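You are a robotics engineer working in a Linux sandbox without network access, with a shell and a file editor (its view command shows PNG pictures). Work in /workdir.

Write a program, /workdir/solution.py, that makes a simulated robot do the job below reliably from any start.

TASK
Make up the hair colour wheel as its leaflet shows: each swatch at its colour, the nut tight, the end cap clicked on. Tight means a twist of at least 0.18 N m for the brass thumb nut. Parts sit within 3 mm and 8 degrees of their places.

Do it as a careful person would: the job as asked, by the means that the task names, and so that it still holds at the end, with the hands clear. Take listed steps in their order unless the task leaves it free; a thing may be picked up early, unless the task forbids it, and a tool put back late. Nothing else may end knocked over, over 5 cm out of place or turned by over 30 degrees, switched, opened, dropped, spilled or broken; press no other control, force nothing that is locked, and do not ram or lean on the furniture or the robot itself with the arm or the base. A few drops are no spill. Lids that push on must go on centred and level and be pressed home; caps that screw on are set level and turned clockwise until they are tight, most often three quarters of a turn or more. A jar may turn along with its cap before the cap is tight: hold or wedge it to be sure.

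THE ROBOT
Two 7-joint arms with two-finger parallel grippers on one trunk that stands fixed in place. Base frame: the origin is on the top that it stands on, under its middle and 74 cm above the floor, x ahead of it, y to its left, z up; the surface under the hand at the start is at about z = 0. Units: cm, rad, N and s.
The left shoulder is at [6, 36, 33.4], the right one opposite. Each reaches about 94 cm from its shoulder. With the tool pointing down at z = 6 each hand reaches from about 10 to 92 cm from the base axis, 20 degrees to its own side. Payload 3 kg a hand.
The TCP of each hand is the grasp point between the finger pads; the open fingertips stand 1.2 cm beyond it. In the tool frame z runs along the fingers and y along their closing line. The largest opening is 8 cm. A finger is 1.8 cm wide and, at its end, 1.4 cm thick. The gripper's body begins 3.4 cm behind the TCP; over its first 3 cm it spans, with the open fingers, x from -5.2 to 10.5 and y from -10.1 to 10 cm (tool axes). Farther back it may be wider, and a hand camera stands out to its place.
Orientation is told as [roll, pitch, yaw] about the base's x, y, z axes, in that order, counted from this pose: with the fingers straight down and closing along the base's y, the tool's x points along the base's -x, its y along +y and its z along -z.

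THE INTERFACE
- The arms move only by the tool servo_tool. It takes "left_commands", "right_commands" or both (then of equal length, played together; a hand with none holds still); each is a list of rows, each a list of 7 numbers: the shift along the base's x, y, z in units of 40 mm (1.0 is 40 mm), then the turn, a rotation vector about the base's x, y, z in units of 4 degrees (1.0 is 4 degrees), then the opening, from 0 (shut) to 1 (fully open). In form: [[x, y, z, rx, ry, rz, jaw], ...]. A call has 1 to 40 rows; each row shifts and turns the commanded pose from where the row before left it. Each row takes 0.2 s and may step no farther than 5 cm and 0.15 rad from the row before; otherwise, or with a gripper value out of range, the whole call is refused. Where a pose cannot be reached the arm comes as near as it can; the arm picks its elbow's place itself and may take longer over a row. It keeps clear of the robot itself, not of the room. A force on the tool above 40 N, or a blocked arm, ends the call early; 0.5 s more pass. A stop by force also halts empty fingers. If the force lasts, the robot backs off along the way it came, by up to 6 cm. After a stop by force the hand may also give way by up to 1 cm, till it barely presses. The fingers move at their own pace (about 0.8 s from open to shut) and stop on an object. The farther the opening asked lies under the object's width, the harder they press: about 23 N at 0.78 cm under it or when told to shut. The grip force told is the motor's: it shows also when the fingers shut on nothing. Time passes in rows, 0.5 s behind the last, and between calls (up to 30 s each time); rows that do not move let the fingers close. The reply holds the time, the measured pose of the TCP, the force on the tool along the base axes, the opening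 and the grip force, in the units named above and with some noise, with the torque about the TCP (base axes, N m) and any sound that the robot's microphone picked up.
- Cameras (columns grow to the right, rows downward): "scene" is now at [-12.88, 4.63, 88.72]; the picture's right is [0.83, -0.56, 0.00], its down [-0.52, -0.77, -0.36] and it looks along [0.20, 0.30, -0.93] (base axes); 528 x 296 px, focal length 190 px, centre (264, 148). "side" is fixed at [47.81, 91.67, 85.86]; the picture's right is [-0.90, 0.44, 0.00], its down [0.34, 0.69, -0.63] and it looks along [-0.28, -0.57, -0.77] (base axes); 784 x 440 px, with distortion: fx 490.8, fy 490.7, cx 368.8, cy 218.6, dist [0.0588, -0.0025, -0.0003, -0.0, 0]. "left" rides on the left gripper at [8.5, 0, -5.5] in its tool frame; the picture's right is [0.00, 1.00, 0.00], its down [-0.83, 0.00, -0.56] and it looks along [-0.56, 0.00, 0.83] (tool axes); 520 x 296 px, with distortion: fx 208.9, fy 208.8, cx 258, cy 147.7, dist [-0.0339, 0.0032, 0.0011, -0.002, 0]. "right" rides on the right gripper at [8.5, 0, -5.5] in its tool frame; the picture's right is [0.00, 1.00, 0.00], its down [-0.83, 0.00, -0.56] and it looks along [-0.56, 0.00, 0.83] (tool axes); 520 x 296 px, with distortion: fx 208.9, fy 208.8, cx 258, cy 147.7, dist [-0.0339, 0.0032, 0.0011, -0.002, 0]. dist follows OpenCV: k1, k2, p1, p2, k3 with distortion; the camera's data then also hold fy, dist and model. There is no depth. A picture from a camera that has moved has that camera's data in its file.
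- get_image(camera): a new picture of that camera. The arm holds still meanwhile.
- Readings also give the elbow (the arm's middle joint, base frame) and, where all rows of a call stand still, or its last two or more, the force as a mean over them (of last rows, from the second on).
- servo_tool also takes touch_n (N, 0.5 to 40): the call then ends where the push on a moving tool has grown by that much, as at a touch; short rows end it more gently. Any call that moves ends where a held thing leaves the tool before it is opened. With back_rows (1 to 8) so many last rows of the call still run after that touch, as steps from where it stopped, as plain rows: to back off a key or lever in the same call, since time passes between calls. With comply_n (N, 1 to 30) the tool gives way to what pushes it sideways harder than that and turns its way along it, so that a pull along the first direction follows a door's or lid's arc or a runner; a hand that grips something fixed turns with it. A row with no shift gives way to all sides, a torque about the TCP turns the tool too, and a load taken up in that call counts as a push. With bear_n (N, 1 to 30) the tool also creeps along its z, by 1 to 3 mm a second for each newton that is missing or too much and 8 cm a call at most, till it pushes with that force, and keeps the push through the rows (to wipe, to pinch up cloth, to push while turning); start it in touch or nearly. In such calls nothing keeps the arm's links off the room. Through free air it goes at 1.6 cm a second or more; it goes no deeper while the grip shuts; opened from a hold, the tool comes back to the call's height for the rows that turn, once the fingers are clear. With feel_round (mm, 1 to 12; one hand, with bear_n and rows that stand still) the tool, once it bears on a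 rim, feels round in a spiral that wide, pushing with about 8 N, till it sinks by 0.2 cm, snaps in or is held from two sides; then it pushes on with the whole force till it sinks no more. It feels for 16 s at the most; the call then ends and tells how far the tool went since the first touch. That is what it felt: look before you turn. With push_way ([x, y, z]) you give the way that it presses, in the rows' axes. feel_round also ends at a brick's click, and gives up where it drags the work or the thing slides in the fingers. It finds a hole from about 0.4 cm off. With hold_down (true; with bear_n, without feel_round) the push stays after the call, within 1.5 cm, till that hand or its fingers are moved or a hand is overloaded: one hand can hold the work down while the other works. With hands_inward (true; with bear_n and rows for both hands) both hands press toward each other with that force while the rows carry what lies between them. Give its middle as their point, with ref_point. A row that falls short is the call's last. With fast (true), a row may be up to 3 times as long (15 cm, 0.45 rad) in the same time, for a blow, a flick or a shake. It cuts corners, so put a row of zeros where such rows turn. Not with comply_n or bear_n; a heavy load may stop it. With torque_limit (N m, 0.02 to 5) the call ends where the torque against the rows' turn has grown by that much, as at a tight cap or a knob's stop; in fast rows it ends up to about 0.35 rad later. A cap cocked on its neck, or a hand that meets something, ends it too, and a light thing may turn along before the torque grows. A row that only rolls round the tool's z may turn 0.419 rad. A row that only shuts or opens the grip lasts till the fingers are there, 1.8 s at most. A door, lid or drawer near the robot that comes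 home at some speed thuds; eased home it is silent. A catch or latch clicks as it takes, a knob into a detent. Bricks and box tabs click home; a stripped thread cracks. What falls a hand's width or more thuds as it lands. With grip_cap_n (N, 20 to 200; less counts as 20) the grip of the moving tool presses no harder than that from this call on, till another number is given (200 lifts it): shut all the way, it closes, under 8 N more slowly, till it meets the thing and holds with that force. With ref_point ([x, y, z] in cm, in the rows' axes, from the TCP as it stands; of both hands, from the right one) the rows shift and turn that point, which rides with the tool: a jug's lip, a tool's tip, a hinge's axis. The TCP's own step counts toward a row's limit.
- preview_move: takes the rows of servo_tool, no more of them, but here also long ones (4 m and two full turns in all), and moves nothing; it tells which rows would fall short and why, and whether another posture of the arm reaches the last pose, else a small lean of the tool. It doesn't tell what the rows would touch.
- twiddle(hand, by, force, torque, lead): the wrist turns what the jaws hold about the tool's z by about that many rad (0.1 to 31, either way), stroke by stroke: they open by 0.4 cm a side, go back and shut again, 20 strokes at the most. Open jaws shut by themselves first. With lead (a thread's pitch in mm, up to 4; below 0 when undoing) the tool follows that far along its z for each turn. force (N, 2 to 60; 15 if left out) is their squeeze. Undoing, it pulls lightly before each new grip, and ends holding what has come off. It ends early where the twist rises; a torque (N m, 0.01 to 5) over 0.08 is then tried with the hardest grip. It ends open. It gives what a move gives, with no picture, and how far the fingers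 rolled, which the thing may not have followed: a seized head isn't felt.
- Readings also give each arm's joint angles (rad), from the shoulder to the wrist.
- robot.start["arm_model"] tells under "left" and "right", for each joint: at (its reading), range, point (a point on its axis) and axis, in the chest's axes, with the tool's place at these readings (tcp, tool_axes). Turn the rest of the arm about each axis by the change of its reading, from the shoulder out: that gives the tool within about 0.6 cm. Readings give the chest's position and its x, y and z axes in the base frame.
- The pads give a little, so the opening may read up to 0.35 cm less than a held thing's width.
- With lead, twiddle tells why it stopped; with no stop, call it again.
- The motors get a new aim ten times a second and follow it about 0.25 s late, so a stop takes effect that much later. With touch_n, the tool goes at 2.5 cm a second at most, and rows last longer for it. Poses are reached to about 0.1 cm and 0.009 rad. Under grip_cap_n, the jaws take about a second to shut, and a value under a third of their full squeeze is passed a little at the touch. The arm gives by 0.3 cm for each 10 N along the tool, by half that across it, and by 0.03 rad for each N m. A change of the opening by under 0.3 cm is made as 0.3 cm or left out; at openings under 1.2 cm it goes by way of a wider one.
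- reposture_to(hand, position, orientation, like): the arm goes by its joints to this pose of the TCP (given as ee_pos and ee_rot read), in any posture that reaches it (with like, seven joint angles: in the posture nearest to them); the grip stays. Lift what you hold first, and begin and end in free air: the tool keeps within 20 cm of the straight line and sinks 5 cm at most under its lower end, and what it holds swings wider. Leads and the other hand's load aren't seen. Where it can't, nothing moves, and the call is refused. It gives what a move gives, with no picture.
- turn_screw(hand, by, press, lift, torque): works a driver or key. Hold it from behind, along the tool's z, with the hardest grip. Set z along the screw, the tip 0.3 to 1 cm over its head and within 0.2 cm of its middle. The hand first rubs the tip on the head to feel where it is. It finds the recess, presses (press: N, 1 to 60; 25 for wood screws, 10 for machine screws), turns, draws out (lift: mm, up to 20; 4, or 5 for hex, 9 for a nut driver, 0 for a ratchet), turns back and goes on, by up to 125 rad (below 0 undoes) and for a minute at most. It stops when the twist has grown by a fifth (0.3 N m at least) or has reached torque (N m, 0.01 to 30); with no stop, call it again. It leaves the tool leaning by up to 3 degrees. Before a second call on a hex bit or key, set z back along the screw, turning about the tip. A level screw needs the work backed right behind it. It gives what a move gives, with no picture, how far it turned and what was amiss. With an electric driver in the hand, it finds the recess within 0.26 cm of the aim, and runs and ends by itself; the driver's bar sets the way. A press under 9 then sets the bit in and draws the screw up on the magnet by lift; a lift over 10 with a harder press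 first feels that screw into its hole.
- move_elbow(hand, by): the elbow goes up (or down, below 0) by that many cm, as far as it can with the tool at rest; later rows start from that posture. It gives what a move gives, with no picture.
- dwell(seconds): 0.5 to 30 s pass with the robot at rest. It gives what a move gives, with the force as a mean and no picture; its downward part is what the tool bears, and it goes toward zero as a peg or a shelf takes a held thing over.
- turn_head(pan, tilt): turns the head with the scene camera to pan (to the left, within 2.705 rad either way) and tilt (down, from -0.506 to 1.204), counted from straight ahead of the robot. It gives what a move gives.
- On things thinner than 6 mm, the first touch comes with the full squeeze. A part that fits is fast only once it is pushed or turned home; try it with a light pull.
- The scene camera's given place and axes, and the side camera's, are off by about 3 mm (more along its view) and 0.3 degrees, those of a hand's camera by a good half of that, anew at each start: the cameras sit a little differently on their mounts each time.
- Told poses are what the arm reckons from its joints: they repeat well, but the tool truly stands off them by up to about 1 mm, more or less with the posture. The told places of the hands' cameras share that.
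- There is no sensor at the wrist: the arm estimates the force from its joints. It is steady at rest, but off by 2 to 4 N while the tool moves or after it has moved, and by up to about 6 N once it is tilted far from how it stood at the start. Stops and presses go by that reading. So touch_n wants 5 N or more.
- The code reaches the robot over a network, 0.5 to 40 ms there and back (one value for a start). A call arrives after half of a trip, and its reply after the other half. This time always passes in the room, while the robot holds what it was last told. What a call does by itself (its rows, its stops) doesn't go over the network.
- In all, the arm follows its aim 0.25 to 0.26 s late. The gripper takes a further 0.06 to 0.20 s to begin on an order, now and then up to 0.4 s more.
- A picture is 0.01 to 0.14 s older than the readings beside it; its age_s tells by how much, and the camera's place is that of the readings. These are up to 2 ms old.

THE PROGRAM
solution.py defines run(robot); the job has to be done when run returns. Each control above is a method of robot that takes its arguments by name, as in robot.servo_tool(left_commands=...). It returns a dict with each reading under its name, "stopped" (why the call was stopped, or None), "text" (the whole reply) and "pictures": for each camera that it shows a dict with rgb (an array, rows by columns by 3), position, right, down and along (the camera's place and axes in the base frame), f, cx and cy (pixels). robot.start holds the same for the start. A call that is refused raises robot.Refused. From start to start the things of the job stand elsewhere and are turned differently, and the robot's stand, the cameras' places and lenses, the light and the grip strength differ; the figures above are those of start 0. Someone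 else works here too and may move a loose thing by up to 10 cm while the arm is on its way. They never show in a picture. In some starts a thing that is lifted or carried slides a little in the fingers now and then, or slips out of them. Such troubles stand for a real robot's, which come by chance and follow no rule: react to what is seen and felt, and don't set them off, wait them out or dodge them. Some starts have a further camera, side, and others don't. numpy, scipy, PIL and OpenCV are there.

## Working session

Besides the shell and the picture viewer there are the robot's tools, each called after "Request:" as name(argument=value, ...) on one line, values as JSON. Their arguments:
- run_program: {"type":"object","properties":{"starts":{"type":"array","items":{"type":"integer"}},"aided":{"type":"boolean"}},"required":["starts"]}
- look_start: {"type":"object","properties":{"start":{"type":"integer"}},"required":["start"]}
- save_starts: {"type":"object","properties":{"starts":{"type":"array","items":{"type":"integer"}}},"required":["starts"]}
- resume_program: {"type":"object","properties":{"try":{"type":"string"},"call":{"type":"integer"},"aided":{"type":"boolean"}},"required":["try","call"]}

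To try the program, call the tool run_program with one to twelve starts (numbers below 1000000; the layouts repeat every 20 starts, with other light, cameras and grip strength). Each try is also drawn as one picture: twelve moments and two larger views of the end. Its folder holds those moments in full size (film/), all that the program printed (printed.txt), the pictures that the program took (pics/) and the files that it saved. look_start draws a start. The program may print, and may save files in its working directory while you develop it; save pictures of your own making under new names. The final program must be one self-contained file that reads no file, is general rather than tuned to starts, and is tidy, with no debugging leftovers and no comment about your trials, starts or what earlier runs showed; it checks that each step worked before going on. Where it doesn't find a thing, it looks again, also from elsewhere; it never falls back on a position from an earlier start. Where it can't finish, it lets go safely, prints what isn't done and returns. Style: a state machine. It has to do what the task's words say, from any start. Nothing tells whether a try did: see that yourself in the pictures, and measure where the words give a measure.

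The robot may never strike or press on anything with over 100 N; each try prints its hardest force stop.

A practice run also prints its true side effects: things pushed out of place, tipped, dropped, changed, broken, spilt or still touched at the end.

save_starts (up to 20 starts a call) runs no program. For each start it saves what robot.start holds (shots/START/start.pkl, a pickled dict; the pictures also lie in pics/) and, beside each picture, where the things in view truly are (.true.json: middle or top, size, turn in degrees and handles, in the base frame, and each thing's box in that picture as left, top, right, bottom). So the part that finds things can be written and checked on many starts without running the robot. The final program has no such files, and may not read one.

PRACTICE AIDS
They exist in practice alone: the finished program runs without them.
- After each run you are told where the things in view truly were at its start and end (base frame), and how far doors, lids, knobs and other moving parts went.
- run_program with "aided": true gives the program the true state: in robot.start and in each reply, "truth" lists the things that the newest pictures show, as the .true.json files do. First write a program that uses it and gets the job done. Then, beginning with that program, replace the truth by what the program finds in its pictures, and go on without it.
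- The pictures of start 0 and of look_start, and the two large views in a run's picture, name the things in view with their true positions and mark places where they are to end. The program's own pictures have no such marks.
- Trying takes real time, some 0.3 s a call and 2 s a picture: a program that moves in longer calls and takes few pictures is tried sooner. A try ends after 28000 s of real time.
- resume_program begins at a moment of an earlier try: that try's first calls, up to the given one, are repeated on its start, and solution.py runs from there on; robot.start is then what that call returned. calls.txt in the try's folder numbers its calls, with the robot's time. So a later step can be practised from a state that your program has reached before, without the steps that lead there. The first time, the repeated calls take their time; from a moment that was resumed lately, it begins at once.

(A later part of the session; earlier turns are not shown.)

View /workdir/a.png

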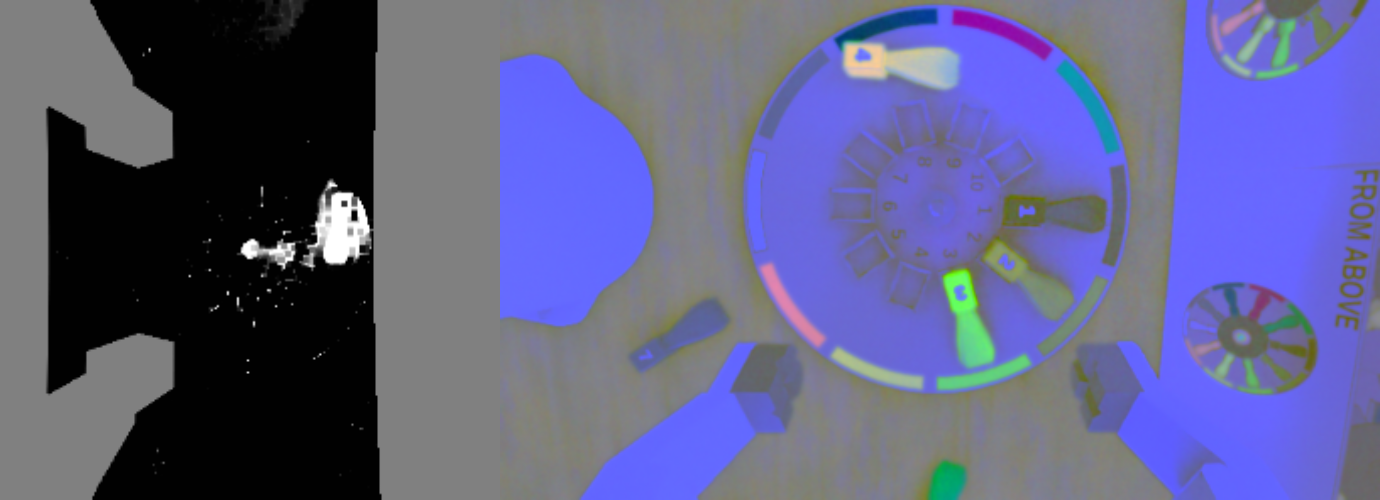

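```bash
cd /workdir; wc -l src/*.py; cat src/00_head.py src/10_motion.py
```

```text
   11 src/00_head.py
  450 src/10_motion.py
  100 src/20_kit.py
  281 src/30_plan.py
  143 src/40_picture.py
  330 src/45_parts.py
  146 src/50_eyes.py
  447 src/60_job.py
 1908 total
"""Makes up the hair colour wheel as its leaflet shows."""

import re
from typing import NamedTuple

import cv2
import numpy as np
from scipy import ndimage
from scipy.spatial.distance import cdist
from scipy.spatial.transform import Rotation

# --------------------------------------------------------------------------------------
# Arm geometry
# --------------------------------------------------------------------------------------

HANDS = ("left", "right")
UP = np.array([0.0, 0.0, 1.0])
TOOL_DOWN = np.diag([-1.0, 1.0, -1.0])
MIRROR = np.array([1.0, -1.0, 1.0])         # the left arm moves as the right one's mirror image
CAMERA_MOUNT = np.array([8.5, 0.0, -5.5])
SHOULDER = np.array([6.0, -36.0, 33.4])
ELBOW_OFFSET, UPPER_ARM, FOREARM, WRIST_OFFSET, WRIST_TO_TCP = 8.25, 31.6, 38.4, 8.8, 20.7
JOINT_LOW = np.array([-2.862, -1.727, -2.862, 0.105, -2.862, -0.575, -3.647])
JOINT_HIGH = np.array([2.862, 1.727, 2.862, 3.036, 2.862, 3.124, 2.076])
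PARKED = np.array([-1.6, -0.35, 0.0, 2.2, 0.0, 1.3, -0.8])


def other(hand):
    return HANDS[1 - HANDS.index(hand)]


def wrap(angle):
    return (angle + np.pi) % (2 * np.pi) - np.pi


def heading(yaw):
    return np.array([np.cos(yaw), np.sin(yaw), 0.0])


def plane_turn(angle, i, j):
    """Rotation matrices that turn axis i toward axis j."""
    angle = np.asarray(angle, float)
    out = np.zeros(angle.shape + (3, 3))
    out[..., 3 - i - j, 3 - i - j] = 1
    out[..., i, i] = out[..., j, j] = np.cos(angle)
    out[..., j, i] = np.sin(angle)
    out[..., i, j] = -np.sin(angle)
    return out


def rot_x(angle):
    return plane_turn(angle, 1, 2)


def rot_y(angle):
    return plane_turn(angle, 2, 0)


def rot_z(angle):
    return plane_turn(angle, 0, 1)


def tool_axes(yaw, lean=0.0):
    """Fingers down, camera looking toward yaw; a positive lean lifts the camera over the TCP."""
    return rot_z(yaw) @ rot_y(lean) @ TOOL_DOWN


def link_frames(hand, q):
    """Origins (n, 7, 3) and axes (n, 7, 3, 3) of the links; the last link's frame is the tool's."""
    q = np.atleast_2d(q)
    axes, turned = [], np.eye(3)
    for joint in range(7):
        turned = turned @ (rot_y if joint % 2 else rot_z)(q[:, joint])
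        axes.append(turned)
    shoulder = np.broadcast_to(SHOULDER, (len(q), 3))
    elbow = shoulder + axes[2] @ np.array([ELBOW_OFFSET, 0, UPPER_ARM])
    wrist = elbow + axes[3] @ np.array([-ELBOW_OFFSET, 0, FOREARM])
    tcp = wrist + axes[5] @ np.array([-WRIST_OFFSET, 0, WRIST_TO_TCP])
    origins = np.stack([shoulder, shoulder, elbow, elbow, wrist, wrist, tcp], 1)
    axes = np.stack(axes, 1)
    if hand == "left":
        return origins * MIRROR, axes * np.outer(MIRROR, MIRROR)
    return origins, axes


def tool_pose(hand, q):
    origins, axes = link_frames(hand, q)
    return origins[0, -1], axes[0, -1]


def postures(hand, place, axes, count=130):
    """All joint angles that put the tool at a pose, sampled over the last joint."""
    if hand == "left":
        place, axes = place * MIRROR, axes * np.outer(MIRROR, MIRROR)
    q7 = np.linspace(JOINT_LOW[6], JOINT_HIGH[6], count)
    axes6 = axes @ rot_z(-q7)
    reach = place - WRIST_TO_TCP * axes[:, 2] + WRIST_OFFSET * axes6[:, :, 0] - SHOULDER
    upper, fore = np.hypot(ELBOW_OFFSET, UPPER_ARM), np.hypot(ELBOW_OFFSET, FOREARM)
    bend = ((reach ** 2).sum(1) - upper ** 2 - fore ** 2) / (2 * upper * fore)
    q4 = (np.arccos(np.clip(bend, -1, 1))
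          + np.arctan2(ELBOW_OFFSET, UPPER_ARM) + np.arctan2(ELBOW_OFFSET, FOREARM))
    reach4 = rot_y(-q4) @ np.array([ELBOW_OFFSET, 0, UPPER_ARM]) + [-ELBOW_OFFSET, 0, FOREARM]
    reach6 = np.einsum("nij,ni->nj", axes6, reach)
    swing = reach4[:, 2] / np.hypot(reach6[:, 0], reach6[:, 2])
    valid = (abs(bend) < 1) & (abs(swing) < 1)
    found = []
    for wrist_sign in (1, -1):
        q6 = np.arctan2(-reach6[:, 0], reach6[:, 2]) + wrist_sign * np.arccos(np.clip(swing, -1, 1))
        q6 = wrap(q6 - 1.5) + 1.5
        reach5 = np.einsum("nij,nj->ni", rot_y(q6), reach6)
        q5 = wrap(-np.arctan2(reach5[:, 1], reach5[:, 0]) + np.arctan2(reach4[:, 1], reach4[:, 0]))
        axes3 = axes6 @ rot_y(-q6) @ rot_z(-q5) @ rot_y(-q4)
        for sign in (1, -1):
            q1 = np.arctan2(sign * axes3[:, 1, 2], sign * axes3[:, 0, 2])
            q2 = sign * np.arccos(np.clip(axes3[:, 2, 2], -1, 1))
            q3 = np.arctan2(sign * axes3[:, 2, 1], -sign * axes3[:, 2, 0])
            found.append(np.stack([q1, q2, q3, q4, q5, q6, q7], 1)[valid])
    q = np.vstack(found)
    return q[((q > JOINT_LOW) & (q < JOINT_HIGH)).all(1)]


def follow(hand, q, place, axes):
    """Carries postures to a nearby pose with the least joint motion; also tells which arrive."""
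    q = np.array(q, float)
    for step in range(9):
        origins, links = link_frames(hand, q)
        shift = (place - origins[:, -1]) / 30
        turn = Rotation.from_matrix(axes @ links[:, -1].transpose(0, 2, 1)).as_rotvec()
        miss = np.hstack([shift, turn])
        size = np.linalg.norm(miss, axis=1, keepdims=True)
        if size.max() < 1e-3 or step == 8:
            break
        hinges = np.stack([links[:, j, :, 2 - j % 2] for j in range(7)], 1)
        if hand == "left":
            hinges = hinges * np.array([-1, 1, -1, 1, -1, 1, -1])[:, None]
        jacobian = np.concatenate([np.cross(hinges, origins[:, -1:] - origins) / 30, hinges], 2)
        normal = jacobian.transpose(0, 2, 1) @ jacobian + 1e-4 * np.eye(6)
        miss *= np.minimum(1, 0.15 / (size + 1e-9))
        q += (jacobian @ np.linalg.solve(normal, miss[..., None]))[..., 0]
    return q, size[:, 0] < 3e-3


# --------------------------------------------------------------------------------------
# Keeping clear: the robot as spheres (link, x, y, z, radius), the room as simple solids
# --------------------------------------------------------------------------------------

def beads(link, start, end, radius, count=2):
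    return [(link, *point, radius) for point in np.linspace(start, end, count)]


BODY = np.array(
    beads(0, (0, 0, -17), (0, -2, -8), 6.3) + beads(0, (0, -1, 0), (0, -7.5, 0), 6.0)
    + beads(1, (0, 3, 0), (0, 7.5, 0), 6.0) + beads(1, (0, 3, 7), (0, 0, 17), 5.9, 3)
    + beads(2, (-8.2, 0, -11), (-7, 1, -6), 5.6) + beads(2, (0, 2, 0), (0, 6, 0), 5.5)
    + beads(3, (0, -2, 0), (0, -6, 0), 5.8) + beads(3, (-7, -1, 6), (-8.2, 0, 11), 5.6)
    + beads(4, (0, 0, -22), (0, 3, -18), 5.5) + beads(4, (0, 6, -13), (0, 8, -6), 3.9)
    + beads(4, (0, 4.5, 0), (0, 8, 0), 4.8) + beads(5, (0, 0, 0), (-4, 0, 0), 5.4)
    + beads(5, (-8.8, 0, -3.5), (-8.8, 0, 1), 4.6) + beads(6, (0, 0, -15.5), (0, 0, -12.5), 4.8)
    + beads(6, (0, -6.5, -12.5), (0, 6.5, -12.5), 2.2) + beads(6, (0, -7.8, -9), (0, 7.8, -9), 2.6, 5)
    + beads(6, (0, -8, -5.6), (0, 8, -5.6), 2.2, 6) + beads(6, (-4.1, 0, -5.7), (-4.1, 0, -7.5), 1.6)
    + beads(6, (5, 0, -8), (5, 0, -8), 1.2, 1) + beads(6, (9.2, 0, -6.3), (9.2, 0, -6.3), 1.9, 1)
    + beads(6, (0, -3, -2), (0, 3, -2), 1.2) + beads(6, (0, -2, 0), (0, 2, 0), 1.0))
LINK, RADIUS = BODY[:, 0].astype(int), BODY[:, 4]
MOVING, HAND_LINK = LINK >= 2, LINK == 6
HULL = np.array([(x, y, -3.4) for x in (-1.9, 1.9) for y in np.linspace(-10, 10, 11)]
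                + [(x, y, z) for x, z in ((-5.2, -4.5), (8.0, -4.7), (10.6, -4.7)) for y in (-2, 0, 2)])
FIXED = np.array(
    [bead for y in (35.3, -35.3) for bead in
     beads(0, (6, y, 0), (6, y, 6), 10.0) + beads(0, (6, y, 12), (6, y, 12), 9.4, 1)
     + beads(0, (-3, y - 1, 3), (-3, y + 1, 3), 9.5)]
    + beads(0, (0, 0, 1), (0, 0, 5), 6.2) + beads(0, (0, 0, 10), (-10, 0, 11), 4.6, 4)
    + beads(0, (-0.5, 0, 14), (-11, 0, 78), 3.6, 14) + beads(0, (-11, 0, 88), (-11, 0, 88), 11, 1))[:, 1:]
NEAR, FAR = np.nonzero((LINK[:, None] <= 1) & (LINK >= 4) | (LINK[:, None] == 2) & (LINK >= 5))
LOAD = np.array([[0, 0, 0.5], [4, 0, 0.5], [-4, 0, 0.5], [0, 4, 0.5], [0, -4, 0.5]])
LEAFLET_WIDTH, LEAFLET_HEIGHT, LEAFLET_LEAN = 42.0, 26.5, np.radians(30)
WORK_SPAN = 57.0    # the kit lies within this distance of the wheel; beyond it are other people's things


def body_spheres(hand, q):
    origins, axes = link_frames(hand, q)
    offsets = BODY[:, 1:4] * (MIRROR if hand == "left" else 1)
    centres = origins[:, LINK] + np.einsum("nkij,kj->nki", axes[:, LINK], offsets)
    return centres, origins[:, -1], axes[:, -1]


def sphere_gaps(centres, radii, others, other_radii):
    """For each posture, the least gap between its spheres and some standing spheres."""
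    gaps = cdist(centres.reshape(-1, 3), others) - other_radii
    return (gaps.min(1).reshape(centres.shape[:2]) - radii).min(1)


def strain(q, slack):
    """Ranks postures: roomy ones with the shoulder and the wrist at ease come out lowest."""
    twist = abs(q[:, [0, 1, 2, 4]]) @ [0.1, 0.3, 0.15, 0.4]
    return twist + 0.5 * np.maximum(3.5 - slack, 0) + 2.5 * np.maximum(1.5 - slack, 0)


class Room:
    """What the arms must keep clear of, as far as it is known."""

    def __init__(self):
        self.leaflet = None     # the middle of its front edge, heading toward its back
        self.post = None
        self.dead_ends = []     # (hand, place, axes) that the tool turned out not to get to
        self.rng = np.random.default_rng(0)

    def unseen_gap(self, points):
        """The gap to what may stand where the table has not been looked over."""
        x, y, z = np.moveaxis(points, -1, 0)
        gap = np.minimum(np.maximum(z - LEAFLET_HEIGHT, 40 - x), z - 12)
        return gap if self.leaflet is None else np.maximum(gap, WORK_SPAN - abs(y - self.post[1]))

    def leaflet_gap(self, points):
        if self.leaflet is None:
            return self.unseen_gap(points)
        local = (points - self.leaflet.place) @ rot_z(self.leaflet.yaw)
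        face = np.maximum(local[..., 2] * np.sin(LEAFLET_LEAN) - local[..., 0] * np.cos(LEAFLET_LEAN),
                          local[..., 2] - LEAFLET_HEIGHT)
        side = abs(local[..., 1]) - LEAFLET_WIDTH / 2
        return np.hypot(np.maximum(face, 0), np.maximum(side, 0)) + np.minimum(np.maximum(face, side), 0)

    def margins(self, hand, q, other_q, travelling=False):
        """By how many cm each posture (columns) keeps each margin (rows); below zero it does not."""
        q = np.atleast_2d(q)
        centres, tcp, axes = body_spheres(hand, q)
        moving, radii = centres[:, MOVING], RADIUS[MOVING]
        x, y, z = np.moveaxis(moving, -1, 0)
        gaps = [
            (np.linalg.norm(centres[:, NEAR] - centres[:, FAR], axis=2)
             - RADIUS[NEAR] - RADIUS[FAR]).min(1) - 2.1,
            sphere_gaps(moving, radii, FIXED[:, :3], FIXED[:, 3]),
            sphere_gaps(moving, radii, body_spheres(other(hand), other_q)[0][0], RADIUS) - 2.2,
            (self.leaflet_gap(moving) - radii - 0.7).min(1) / (3.5 if travelling else 1.3),
            (z - radii)[:, ~HAND_LINK[MOVING]].min(1) - 4,
            4 * ((tcp[:, 2:] + axes[:, 2] @ HULL.T).min(1) - 0.3),
            (np.min([72 - x, x + 50, 88 - z], 0) - radii).min(1),
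            (np.maximum(abs(y), x + 4) - radii).min(1),     # never round behind the trunk
            25 * np.minimum(q - JOINT_LOW, JOINT_HIGH - q).min(1),
        ]
        if travelling:
            load = tcp[:, None] + np.einsum("nij,kj->nki", axes, LOAD)
            lowest = np.concatenate([load - 1.5 * UP, moving - radii[:, None] * UP], 1)
            gaps += [lowest[..., 2].min(1) - 2.5, self.leaflet_gap(load).min(1) - 1.5,
                     (self.unseen_gap(moving) - radii).min(1) / 2.5,
                     sphere_gaps(load, -1.0, FIXED[:, :3], FIXED[:, 3]), -8 * axes[:, 2, 2]]
            if self.post is not None:
                aside = np.linalg.norm(lowest[..., :2] - self.post[:2], axis=2)
                gaps += [np.maximum(aside - 6, lowest[..., 2] - 7.5).min(1),
                         np.maximum(aside - 13, lowest[..., 2] - 3.8).min(1)]
        return np.array(gaps)

    def slack(self, hand, q, other_q, travelling=False):
        return self.margins(hand, q, other_q, travelling).min(0)

    def stances(self, hand, path, other_q):
        """Postures at the first of two poses from which the tool gets to the second, with their slack."""
        found = [(np.zeros((0, 7)), np.zeros(0))]
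        if any(hand == tried and np.linalg.norm(path[1][0] - place) < 1 and np.linalg.norm(path[1][1] - axes) < 0.2
               for tried, place, axes in self.dead_ends):
            return found[0]
        for first in (1, 0):
            q = postures(hand, *path[first])
            slack = self.slack(hand, q, other_q) if len(q) else np.zeros(0)
            q, slack = q[slack > 0], slack[slack > 0]
            if not len(q):
                break
            moved, arrived = follow(hand, q, *path[1 - first])
            slack = np.minimum(slack, self.slack(hand, moved, other_q))
            usable = arrived & (abs(moved - q).max(1) < 0.9) & (slack > 0)
            found.append(((moved if first else q)[usable], slack[usable]))
            if (slack[usable] > 1.5).any():
                break
        return tuple(np.concatenate(column) for column in zip(*found))

    def route(self, hand, start, goal, other_q):
        """Joint-space waypoints from start to goal, joined by clear straight moves, or None."""
        ends = np.array([start, goal])
        at_ends = np.minimum(self.margins(hand, ends, other_q, True) - 0.2, 0.1)

        def clear(a, b):
            """The margins grow from what the ends leave to 2 cm away from them."""
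            steps = np.linspace(a, b, int(abs(b - a).max() / 0.04) + 2)
            away = abs(steps[:, None] - ends).max(2)
            needed = np.minimum(2.0, (at_ends[:, None] + 2.0 * away).min(2))
            return all((self.margins(hand, steps[k::4], other_q, True) > needed[:, k::4]).all()
                       for k in (2, 0, 1, 3) if k < len(steps))

        if clear(start, goal):
            return [goal]
        middle = ends.mean(0)
        for spread in (0.2, 0.4, 0.7):
            vias = middle + self.rng.normal(0, spread, (300, 7))
            vias = vias[self.slack(hand, vias, other_q, True) > 2.5]
            length = np.linalg.norm(vias - start, axis=1) + np.linalg.norm(vias - goal, axis=1)
            origins, axes = link_frames(hand, vias)
            lofty = 4 * axes[:, -1, 2, 2] + 0.06 * origins[:, -1, 2]
            for via in vias[np.argsort(length + lofty)[:25]]:
                if clear(start, via) and clear(via, goal):
                    return [via, goal]
        return self.grow_route(ends, clear)

    def grow_route(self, ends, clear):
        """Grows a random tree from either end till they meet, then cuts the corners."""
        trees = [[[ends[0]]], [[ends[1]]]]

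        def extend(tree, target, stride):
            branch = min(tree, key=lambda path: np.linalg.norm(path[-1] - target))
            step = target - branch[-1]
            node = branch[-1] + step * min(1, stride / (np.linalg.norm(step) + 1e-9))
            if not clear(branch[-1], node):
                return None
            tree.append(branch + [node])
            return node

        for attempt in range(1200):
            side = attempt % 2
            target = ends[0] + (ends[1] - ends[0]) * self.rng.random() + self.rng.normal(0, 1, 7)
            node = extend(trees[side], target, self.rng.uniform(0.3, 1.2))
            if node is None:
                continue
            if extend(trees[1 - side], node, 99) is not None:
                path, short = trees[0][-1] + trees[1][-1][::-1][1:], [0]
                while short[-1] < len(path) - 1:
                    short.append(next(k for k in range(len(path) - 1, short[-1], -1)
                                      if k == short[-1] + 1 or clear(path[short[-1]], path[k])))
                return [path[k] for k in short[1:]]
            extend(trees[1 - side], node, 0.6)
        return None


# --------------------------------------------------------------------------------------
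# Driving the arms
# --------------------------------------------------------------------------------------

class Setback(Exception):
    """A step did not go as meant; the state machine decides what to try next."""


class Impasse(Setback):
    """A setback after which there is nothing left to try."""


class Arms:
    """The robot's calls in cm and rotation matrices, with the newest readings."""

    def __init__(self, robot, room):
        self.robot, self.room = robot, room
        self.reading, self.sounds = robot.start, ""
        self.jaw = {hand: self.gap(hand) for hand in HANDS}

    def call(self, control, **arguments):
        try:
            self.reading = getattr(self.robot, control)(**arguments)
        except self.robot.Refused as refusal:
            raise Setback(f"{control} was refused: {refusal}") from None
        self.sounds += "".join(line for line in self.reading["text"].splitlines() if line.startswith("heard"))
        return self.reading

    def place(self, hand):
        return np.array(self.reading[f"{hand}_ee_pos"], float)

    def axes(self, hand):
        return Rotation.from_euler("xyz", self.reading[f"{hand}_ee_rot"]).as_matrix() @ TOOL_DOWN

    def joints(self, hand):
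        return np.array(self.reading[f"{hand}_joint angles"], float)

    def gap(self, hand):
        return float(self.reading[f"{hand}_finger_gap"])

    def force(self, hand):
        return np.array(self.reading[f"{hand}_force"], float)

    def rows(self, hand, shift, turn=(0, 0, 0), stride=2.0):
        count = int(np.ceil(max(np.linalg.norm(shift) / stride, np.linalg.norm(turn) / 0.12, 1e-6)))
        count = min(count, 40)
        row = np.concatenate([np.divide(shift, 4 * count), np.degrees(turn) / (4 * count),
                              [np.clip(self.jaw[hand] / 8, 0, 1)]])
        return {f"{hand}_commands": [row.tolist()] * count}

    def rows_to(self, hand, place, axes=None, stride=2.0):
        turn = np.zeros(3) if axes is None else Rotation.from_matrix(axes @ self.axes(hand).T).as_rotvec()
        return self.rows(hand, place - self.place(hand), turn, stride)

    def can_slide(self, hand, place, axes=None):
        reply = self.robot.preview_move(**self.rows_to(hand, place, axes, 1.0))
        return "fall short" not in reply["text"]

    def slide(self, hand, place, axes=None, stride=2.0, **options):
        """Moves the tool along a straight line; tells whether it ran without a stop."""
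        return not self.call("servo_tool", **self.rows_to(hand, place, axes, stride), **options)["stopped"]

    def move(self, hand, place, axes=None):
        """Like slide, but goes on after a stop: the tool has to get there."""
        for _ in range(3):
            self.slide(hand, place, axes)
            if np.linalg.norm(self.place(hand) - place) < 0.6:
                return
        raise Setback(f"the {hand} hand is held up")

    def set_jaw(self, hand, width):
        self.jaw[hand] = width
        if not self.slide(hand, self.place(hand)):
            self.slide(hand, self.place(hand))

    def feel(self, hand, **options):
        """Bears down where the tool stands."""
        rows = {key: value * 8 for key, value in self.rows(hand, np.zeros(3)).items()}
        self.call("servo_tool", **rows, **options)

    def travel(self, hand, goal):
        """Takes the arm through free air to a posture; tells whether it got there."""
        start = self.joints(hand)
        route = self.room.route(hand, start, goal, self.joints(other(hand)))
        return route is not None and all(self.swing(hand, *leg) for leg in zip([start] + route, route))

    def swing(self, hand, start, goal):
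        """One straight joint move, in pieces where the tool would stray or the move is refused."""
        path = link_frames(hand, np.linspace(start, goal, 21))[0][:, -1]
        stray = np.linalg.norm(path - np.linspace(path[0], path[-1], 21), axis=1).max()
        place, axes = tool_pose(hand, goal)
        direct = stray < 14 and path[:, 2].min() > path[[0, -1], 2].min() - 3
        if not (direct and self.reposture(hand, place, axes, goal)):
            if abs(goal - start).max() > 0.25:
                return self.swing(hand, start, (start + goal) / 2) and self.swing(hand, (start + goal) / 2, goal)
            self.slide(hand, place, axes)
        if self.reading["stopped"]:
            raise Setback(f"the {hand} arm was stopped on its way ({self.reading['stopped']})")
        return np.linalg.norm(self.place(hand) - place) < 1.5

    def reposture(self, hand, place, axes, like):
        angles = Rotation.from_matrix(axes @ TOOL_DOWN).as_euler("xyz")
        try:
            self.call("reposture_to", hand=hand, position=place.tolist(),
                      orientation=angles.tolist(), like=like.tolist())
        except Setback:
            return False
        return True

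    def park(self, hand):
        if np.linalg.norm(self.place(hand) - tool_pose(hand, PARKED)[0]) > 3:
            if not any(self.travel(hand, PARKED) for _ in range(2)):
                raise Setback(f"there is no clear way back for the {hand} arm")

    def try_to_go(self, hand, poses):
        """Brings the tool to the first pose, in a posture from which the second can be reached."""
        q, slack = self.room.stances(hand, poses, self.joints(other(hand)))
        rank = strain(q, slack) + 0.25 * np.linalg.norm(q - self.joints(hand), axis=1)
        for _ in range(3):
            if not np.isfinite(rank).any():
                break
            goal = q[np.argmin(rank)]
            if self.travel(hand, goal):
                return True
            rank[abs(q - goal).max(1) < 0.7] = np.inf
        self.room.dead_ends.append((hand, *poses[-1]))
        return False

    def go(self, hand, poses):
        if not self.try_to_go(hand, poses):
            raise Setback(f"there is no clear way for the {hand} arm")
```

```bash
cd /workdir; cat src/20_kit.py src/30_plan.py
```

```text
# --------------------------------------------------------------------------------------
# The kit (cm)
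# --------------------------------------------------------------------------------------

COLOURS = ("black", "brown", "red", "orange", "gold", "white", "grey", "blue", "green", "purple")
POCKET_STEP = -2 * np.pi / len(COLOURS)     # the pockets follow each other clockwise
WHEEL_RADIUS, PLATE_TOP, POST_TOP, POCKET_RADIUS = 12.8, 1.6, 7.2, 5.54
SWATCH_LENGTH, SWATCH_MIDDLE = 6.8, 2.2     # the middle is counted from that of its head
# A swatch's pitch and the height of its head's middle: upright, on a side, on its back, on the other side.
SWATCH_RESTS = ((0, 0.8), (-0.09, 0.83), (0.28, 1.1), (-0.09, 0.83))


class Pose(NamedTuple):
    """Where a thing stands: the middle of its foot (a swatch: of its head's) and its heading."""
    place: np.ndarray
    yaw: float = 0.0
    roll: int = 0   # by how many quarter turns about its heading it has tipped over

    def carry(self, points):
        return self.place + np.asarray(points, float) @ rot_z(self.yaw).T

    @property
    def on_wheel(self):
        return self.place[2] > 0.5

    def is_near(self, pose):
        return (np.linalg.norm(self.place - pose.place) < 1.5 and abs(wrap(self.yaw - pose.yaw)) < 0.25
                and self.roll == pose.roll)


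class Part(NamedTuple):
    name: str
    width: float        # where the fingers take it
    height: float
    radius: float       # of its footprint
    grip_foot: float    # how far the fingertips stay above its foot
    seat: float         # the height of its foot once it is fitted

    @property
    def is_swatch(self):
        return self.name in COLOURS

    @property
    def rolls(self):
        """The ways in which it can lie."""
        return range({"disc": 1, "sleeve": 2, "nut": 3, "cap": 3}.get(self.name, 4))

    def is_round(self, roll):
        """Whether it is the same at every heading."""
        return not self.is_swatch and roll != 1

    def tipped(self, points, roll):
        """Where some points of it come to be when it tips over and rests on the table."""
        pitch, height = SWATCH_RESTS[roll] if self.is_swatch else (0, self.radius if roll % 2 else self.height / 2)
        return (points - self.height / 2 * UP) @ (rot_y(pitch) @ rot_x(roll * np.pi / 2)).T + height * UP

    def top(self, roll):
        return 2 * self.tipped(self.height / 2 * UP, roll)[2]

    def footprint(self, pose):
        """Upright cylinders (x, y, top, radius) that cover it."""
        if self.is_swatch:
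            cylinders = [(-0.5, 0, 1.6, 0.8), (0.5, 0, 1.6, 0.8), (1.8, 0, 1.3, 0.8), (3.2, 0, 1.1, 1.1), (4.5, 0, 0.7, 1.3)]
        elif self == DISC:
            cylinders = [(0, 0, self.height, self.width / 2), (0, 0, 0.4, self.radius)]
        else:
            cylinders = [(0, 0, self.top(pose.roll), self.radius)]
        cylinders = np.array(cylinders)
        return np.column_stack([pose.carry(cylinders[:, :3]), cylinders[:, 3]])

    def home(self, wheel):
        if not self.is_swatch:
            return Pose(wheel.place + self.seat * UP)
        yaw = wheel.yaw + POCKET_STEP * COLOURS.index(self.name)
        return Pose(wheel.place + POCKET_RADIUS * heading(yaw) + self.seat * UP, yaw)


SLEEVE = Part("sleeve", 2.2, 1.6, 1.1, 0.5, 1.6)
SWATCHES = tuple(Part(colour, 1.5, 1.6, 1.3, 0.6, 1.6) for colour in COLOURS)
DISC = Part("disc", 3.4, 1.6, 5.0, 0.6, 3.2)
NUT = Part("nut", 2.75, 1.4, 1.4, 0.5, 4.8)
CAP = Part("cap", 1.7, 1.7, 0.85, 0.3, 6.3)
PARTS = (SLEEVE, *SWATCHES, DISC, NUT, CAP)     # in the leaflet's order


class Scene:
    """Where the wheel and the parts were last seen."""

    def __init__(self):
        self.wheel = None
        self.loose = {}
        self.fitted = []

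    def clutter(self, without):
        """Upright cylinders that cover the wheel and all parts but one."""
        poses = {part: part.home(self.wheel) for part in self.fitted} | self.loose
        wheel = [(*self.wheel.place[:2], PLATE_TOP, WHEEL_RADIUS), (*self.wheel.place[:2], POST_TOP, 0.4)]
        return np.vstack([wheel] + [part.footprint(pose) for part, pose in poses.items() if part != without])


# --------------------------------------------------------------------------------------
# Choosing grasps
# --------------------------------------------------------------------------------------

FINGER_REACH, FINGER_WIDTH, FINGER_THICKNESS, PALM = 1.2, 1.8, 1.4, 3.4
FINGER_POINTS = np.array([(x * FINGER_WIDTH, y * FINGER_THICKNESS, z) for x in (-0.5, 0, 0.5) for y in (0, 0.5, 1)
                          for z in (-1.0, 0.0, FINGER_REACH)])      # counted from the middle of the pad
FINGER_PLAY = 0.15      # with less room than this the fingers may land on something
WHEEL_SHIFT = 3.3
ALL_YAWS = np.radians(np.arange(0, 360, 20))
# Headings and leans of the tool at which the hand clears the post as it sets a swatch in.
POCKET_HOLDS = np.radians([(180, 0), (180, -10), (180, -18), (0, 0), (0, 10), (0, 20), (0, 30),
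                           (0, -10), (0, -18)])
# Between these leans the hand's body just clears the table; a tipped part is turned up by that much.
LEAN_RANGE, LEAN_RANGE_COST = np.radians([-30, 51]), 10.0
# The hand's body as boxes (lower and upper corners, in tool axes) that the post must stay out of.
HAND_BOXES = np.array([[(-1.9, -10, -20), (1.9, 10, -1)], [(-5.2, -2.5, -20), (10.6, 2.5, -4.5)]])


def from_pedestal(place):
    """How far a place is from the nearer pedestal's axis, and in which direction."""
    x, y = place[0] - SHOULDER[0], place[1] - np.copysign(SHOULDER[1], place[1])
    return np.hypot(x, y), np.arctan2(y, x)


def post_path(wheel_place, axes):
    return [(wheel_place + height * UP, axes) for height in (POST_TOP + 1.6, POST_TOP - 1.0)]


class Grasp(NamedTuple):
    hand: str
    turn: float         # the tool's heading, counted from the held part's
    lean: float = 0.0
    skew: float = 0.0   # by how much the closing fingers turn a swatch
    deep: bool = False  # too low on the part to fit it; good for moving it on the table
    drags: bool = False  # the shut fingers only press on its top

    def is_lengthwise(self, part):
        return part.is_swatch and not self.drags and abs(np.sin(self.turn)) > 0.5

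    def width(self, part):
        return SWATCH_LENGTH if self.is_lengthwise(part) else part.width

    def tool(self, part, pose):
        """The tool's place and axes when the held part stands at a pose."""
        ahead = 0.4 if part.is_swatch and not self.deep else 0.0
        core = (SWATCH_MIDDLE, 0, 0.45) if self.is_lengthwise(part) else (ahead, 0, 0.95 if part == NUT else 0.8)
        x, y, z = part.tipped(np.array(core), pose.roll)
        foot = max(z - 0.7, 0.28) if self.deep and part != DISC else part.grip_foot
        foot = part.top(pose.roll) if self.drags else foot
        height = foot + FINGER_REACH * np.cos(self.lean) + FINGER_WIDTH / 2 * abs(np.sin(self.lean))
        shy = (0.7 if self.drags else 0.9) * np.sin(self.lean) * heading(self.turn)
        return pose.carry([x, y, height] + shy), tool_axes(pose.yaw + self.turn, self.lean)

    def table_path(self, part, pose, skewed=True):
        """Hover and hold for taking a part off the table or, not skewed, for setting it down."""
        place, axes = self.tool(part, pose._replace(yaw=pose.yaw + self.skew * skewed))
        rise = 1.5 * UP - (3.5 if self.drags else 2.5) * axes[:, 2] if self.deep else -6.0 * axes[:, 2]
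        return [(place + (6.0 * UP if pose.on_wheel else rise), axes), (place, axes)]

    def wheel_path(self, part, pose):
        """Hover and hold for fitting a part."""
        place, axes = self.tool(part, pose)
        drop = max(POST_TOP + 0.3 - PALM - place[2], 0) if part == SLEEVE else 0.0
        return [(place + max(POST_TOP + 0.8 - part.seat, 2.5) * UP, axes), (place + drop * UP, axes)]

    def opening(self, part, pose):
        if self.drags:
            return 0.0
        span = FINGER_WIDTH / np.cos(self.lean)
        play = 0.8 if pose.on_wheel else 1.2
        return min(self.width(part) / np.cos(self.skew) + span * abs(np.tan(self.skew)) + play, 8.0)


class Plan(NamedTuple):
    grasp: Grasp
    spin: float = 0.0       # the heading at which a round part goes on the post
    stage: Pose = None      # if given, the part is only moved to this spot, to be taken anew
    release: Grasp = None   # how the hand stands there, if it turns the part up on the way


def rightings(part, pose):
    """The plans that bring a tipped part a step nearer to upright, on the spot where it lies."""
    if part.is_swatch and pose.roll == 2:       # head over heels
        stages = [(Pose(pose.carry([2 * SWATCH_MIDDLE, 0, 0]), pose.yaw + np.pi), 0, np.pi)]
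    else:                                       # a quarter turn about its heading
        way = 1 if pose.roll == 3 else -1
        stages = [(Pose(pose.place, pose.yaw + turn, (pose.roll + way) % 4), turn - way * np.pi / 2, -way * np.pi / 2)
                  for turn in (ALL_YAWS[::2] if part.is_round(pose.roll) else [0])]
    return [Plan(Grasp(hand, first + side, leans[0], deep=True), stage=stage,
                 release=Grasp(hand, last + side, leans[1], deep=True))
            for stage, first, last in stages for hand in HANDS
            for side, leans in ((0, LEAN_RANGE), (np.pi, LEAN_RANGE[::-1]))]


class Planner:
    """Finds a grasp that fits a part, or else one that brings it to a better spot."""

    def __init__(self, room, scene):
        self.room, self.scene = room, scene

    def cost(self, hand, path):
        """How cramped and strained the arm is along a path; infinite if it cannot follow it."""
        q, slack = self.room.stances(hand, path, PARKED)
        return strain(q, slack).min() if len(q) else np.inf

    def hand_room(self, part, pose, grasp):
        """The least gap between the open hand, on the last of its way down, and the other things."""
        (hover, _), (place, axes) = grasp.table_path(part, pose)
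        fingers = np.vstack([FINGER_POINTS + [0, grasp.opening(part, pose) / 2, 0]] * 2)
        fingers[len(FINGER_POINTS):] *= MIRROR
        points = place + np.vstack([fingers, HULL]) @ axes.T
        post = (self.scene.wheel.place + np.linspace(4, POST_TOP, 4)[:, None, None] * UP - place) @ axes
        if (np.maximum(HAND_BOXES[:, 0] - post, post - HAND_BOXES[:, 1]).max(2).min() < 0.5
                or (cdist(points[:len(fingers)], FIXED[:, :3]) - FIXED[:, 3]).min() < 0.3):
            return -np.inf
        points = np.vstack([points + share * (hover - place) for share in (0, 0.15, 0.3)])
        clutter = self.scene.clutter(part)
        beside = cdist(points[:, :2], clutter[:, :2]) - clutter[:, 3]
        return np.maximum(beside, 2 * (points[:, 2:] - clutter[:, 2])).min()

    def part_room(self, part, pose):
        """The least gap between a part and the things that stand higher than its foot."""
        body, clutter = part.footprint(pose), self.scene.clutter(part)
        clutter = clutter[clutter[:, 2] > pose.place[2] + 0.4]
        return min((cdist(body[:, :2], clutter[:, :2]) - clutter[:, 3] - body[:, 3:]).min(),
                   (self.room.leaflet_gap(body[:, :3] * [1, 1, 0]) - body[:, 3]).min())

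    def pick_cost(self, part, pose, grasp):
        room = self.hand_room(part, pose, grasp)
        if room < -0.7:
            return np.inf
        return (self.cost(grasp.hand, grasp.table_path(part, pose)) + 2 * abs(grasp.lean) + 3 * grasp.skew ** 2
                + 8 * max(0.5 - room, 0) * (not pose.on_wheel) + 30 * max(FINGER_PLAY - room, 0))

    def fittings(self, part, wheel):
        """The ways of holding a part in which it can be fitted: (cost, grasps, spin)."""
        home = part.home(wheel)
        found = []
        for hand in HANDS:
            if part.is_swatch:
                for turn, lean in POCKET_HOLDS:
                    grasp = Grasp(hand, turn, lean)
                    found.append((self.cost(hand, grasp.wheel_path(part, home)), [grasp], 0.0))
            else:
                cost, yaw = min((self.cost(hand, Grasp(hand, yaw).wheel_path(part, home)), yaw)
                                for yaw in ALL_YAWS)
                found.append((cost, [Grasp(hand, turn) for turn in ALL_YAWS], yaw))
        return sorted((entry for entry in found if np.isfinite(entry[0])), key=lambda entry: entry[0])

    def worst_fitting(self, parts, wheel):
        """The cost of the most cramped one of some parts' fittings."""
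        return max(min((cost for cost, _, _ in self.fittings(part, wheel)), default=np.inf) for part in parts)

    def roomier_spot(self, origin):
        """A spot for the wheel, near its first one, at which the arms have more room; or None."""
        wheel = self.scene.wheel
        _, outward = from_pedestal(origin)
        parts = np.vstack([part.footprint(pose) for part, pose in self.scene.loose.items()])
        best = (self.worst_fitting(self.scene.loose, wheel) - 0.5, None)
        for way in np.radians([0, -25, 25, -50, 50]):
            spot = origin + WHEEL_SHIFT * heading(outward + way)
            room = min((np.linalg.norm(parts[:, :2] - spot[:2], axis=1) - parts[:, 3]).min(),
                       self.room.leaflet_gap(spot) / np.cos(LEAFLET_LEAN))
            if room > WHEEL_RADIUS + 0.5:
                cost = self.worst_fitting(self.scene.loose, Pose(spot, wheel.yaw))
                best = min(best, (cost, spot), key=lambda option: option[0])
        return best[1]

    def post_grip(self):
        """The hand and the tool's axes with which to take the wheel by its post."""
        place = self.scene.wheel.place
        options = [(self.cost(hand, post_path(place, tool_axes(yaw))), hand, yaw)
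                   for hand in HANDS for yaw in ALL_YAWS]
        _, hand, yaw = min(options)
        return hand, tool_axes(yaw)

    def direct(self, part, pose, fittings, busy_hand):
        """The best way to fit a part, or to turn it up, from where it lies: (cost, plan)."""
        if pose.on_wheel:
            options = []
        elif pose.roll:
            options = [(self.pick_cost(part, pose, plan.grasp) + self.pick_cost(part, plan.stage, plan.release)
                        - LEAN_RANGE_COST, plan) for plan in rightings(part, pose)]
        else:
            options = [(cost + self.pick_cost(part, pose, grasp) + 0.7 * (grasp.hand != busy_hand),
                        Plan(grasp, yaw - grasp.turn)) for cost, grasps, yaw in fittings for grasp in grasps]
        return min(options, key=lambda option: option[0], default=(np.inf, None))

    def fetching_grasps(self, part, pose):
        leans = np.radians([0, 15, 25, 35, 45, 51, -15, -23, -30])
        turns = ALL_YAWS if part.is_round(pose.roll) else np.arange(0, 4, 1 + part.is_swatch) * np.pi / 2
        skews = np.radians([0] if part.is_round(pose.roll) else [0, -20, 20, -38, 38])
        grasps = [Grasp(hand, turn, lean, skew, True)
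                  for hand in HANDS for turn in turns for lean in leans for skew in skews]
        options = [(self.pick_cost(part, pose, grasp), grasp) for grasp in grasps]
        return sorted(option for option in options if np.isfinite(option[0]))

    def free_spots(self, part, near):
        """Spots on the table with room for a part at any heading and for the fingers round it."""
        wheel = self.scene.wheel.place
        spots = np.array([(x, y, 0.0) for x in np.arange(20, wheel[0] + 21, 3.0)
                          for y in wheel[1] + np.arange(-48, 49, 3.0)])
        clutter = self.scene.clutter(part)
        room = (cdist(spots[:, :2], clutter[:, :2]) - clutter[:, 3]).min(1)
        room = np.minimum(room, self.room.leaflet_gap(spots) - 2)
        pedestals = from_pedestal(spots.T)[0]
        cost = np.linalg.norm(spots - near, axis=1) + 3 * np.maximum(30 - pedestals, 0)
        usable = room > (6.0 if part.is_swatch or part == DISC else 4.5)
        return spots[usable][np.argsort(cost[usable])]

    def staging(self, part, roll, grasp, fittings, near):
        """A spot at which a held part can be set down and then be taken for its next step."""
        best = (np.inf, None)
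        for tried, spot in enumerate(self.free_spots(part, near)[:90:3]):
            onward = None
            for yaw in ALL_YAWS[::2]:
                pose = Pose(spot, yaw, roll)
                cost = self.cost(grasp.hand, grasp.table_path(part, pose, skewed=False))
                if cost < best[0]:
                    if onward is None or not part.is_round(roll):
                        onward = min(self.direct(part, pose, fittings[:3], grasp.hand)[0], 50)
                    best = min(best, (cost + onward, pose), key=lambda option: option[0])
            if best[0] < (fittings[0][0] if fittings else 50) + 3 + 0.5 * tried:
                break
        return best[1]

    def dragging(self, part, pose):
        """A drag that brings a part out from beside a pedestal, the wheel or other parts; or None."""
        def freedom(stage):
            radius, direction = from_pedestal(stage.place)
            aside = min(radius - 13 + 2 * abs(np.cos(stage.yaw - direction)), 7)
            return aside + 1.5 * min(self.part_room(part, stage), 3)

        def between(stage):
            return [Pose(pose.place + share * (stage.place - pose.place) * [1, 1, 0],
                         pose.yaw + share * (stage.yaw - pose.yaw), pose.roll) for share in np.linspace(0.2, 1, 5)]

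        stages = [Pose((pose.place + length * heading(way)) * [1, 1, 0], pose.yaw + np.radians(turn), pose.roll)
                  for length in (2.5, 4, 5.5, 8, 11) for way in ALL_YAWS
                  for turn in ((0,) if pose.on_wheel or pose.roll else (-25, 0, 25))]
        stages = [(0.25 * np.linalg.norm(stage.place - pose.place) - freedom(stage)
                   + 8 * max(0.5 - min(self.part_room(part, step) for step in between(stage)), 0), stage)
                  for stage in stages if self.part_room(part, stage) > 0]
        grasps = [Grasp(hand, yaw - pose.yaw, lean, 0.0, True, True) for hand in HANDS
                  for yaw in np.radians(np.arange(0, 360, 10)) for lean in np.radians([10, 25, 40, 46, 52, 57])]
        options = [(np.inf, None)]
        for cost, grasp in sorted((self.pick_cost(part, pose, grasp), grasp) for grasp in grasps)[:4]:
            for toll, stage in sorted(stages, key=lambda option: option[0])[:40] if np.isfinite(cost) else ():
                room = min(self.hand_room(part, step, grasp) for step in between(stage))
                if room > -0.7:
                    reach = self.cost(grasp.hand, [grasp.tool(part, step) for step in (pose, between(stage)[-1])])
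                    options.append((cost + toll + reach + 8 * max(0.3 - room, 0), Plan(grasp, stage=stage)))
        return min(options, key=lambda option: option[0])[1]

    def taking(self, part, pose, busy_hand):
        """The best plan that begins with a grasp, or None."""
        fittings = self.fittings(part, self.scene.wheel)
        if not fittings:
            raise Setback("neither arm reaches its place on the wheel")
        may_drag = part.is_swatch and from_pedestal(pose.place)[0] < 15 and not pose.on_wheel
        cost, plan = self.direct(part, pose, fittings, busy_hand)
        if cost < fittings[0][0] + 5:
            return plan
        for fetch_cost, grasp in self.fetching_grasps(part, pose)[:3]:
            if cost < fittings[0][0] + fetch_cost + 2.5 or fetch_cost > 7 and may_drag:
                break
            stage = self.staging(part, pose.roll, grasp, fittings, (pose.place + self.scene.wheel.place) / 2)
            if stage is not None:
                return Plan(grasp, stage=stage)
        return plan if np.isfinite(cost) else None

    def plan(self, part, busy_hand, least_room):
        """Takes a part if that leaves the fingers enough room, else drags it clear; None if neither will do."""
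        pose = self.scene.loose[part]
        plan = self.taking(part, pose, busy_hand)
        if plan is None or self.hand_room(part, pose, plan.grasp) < least_room:
            return self.dragging(part, pose) or plan
        return plan
```

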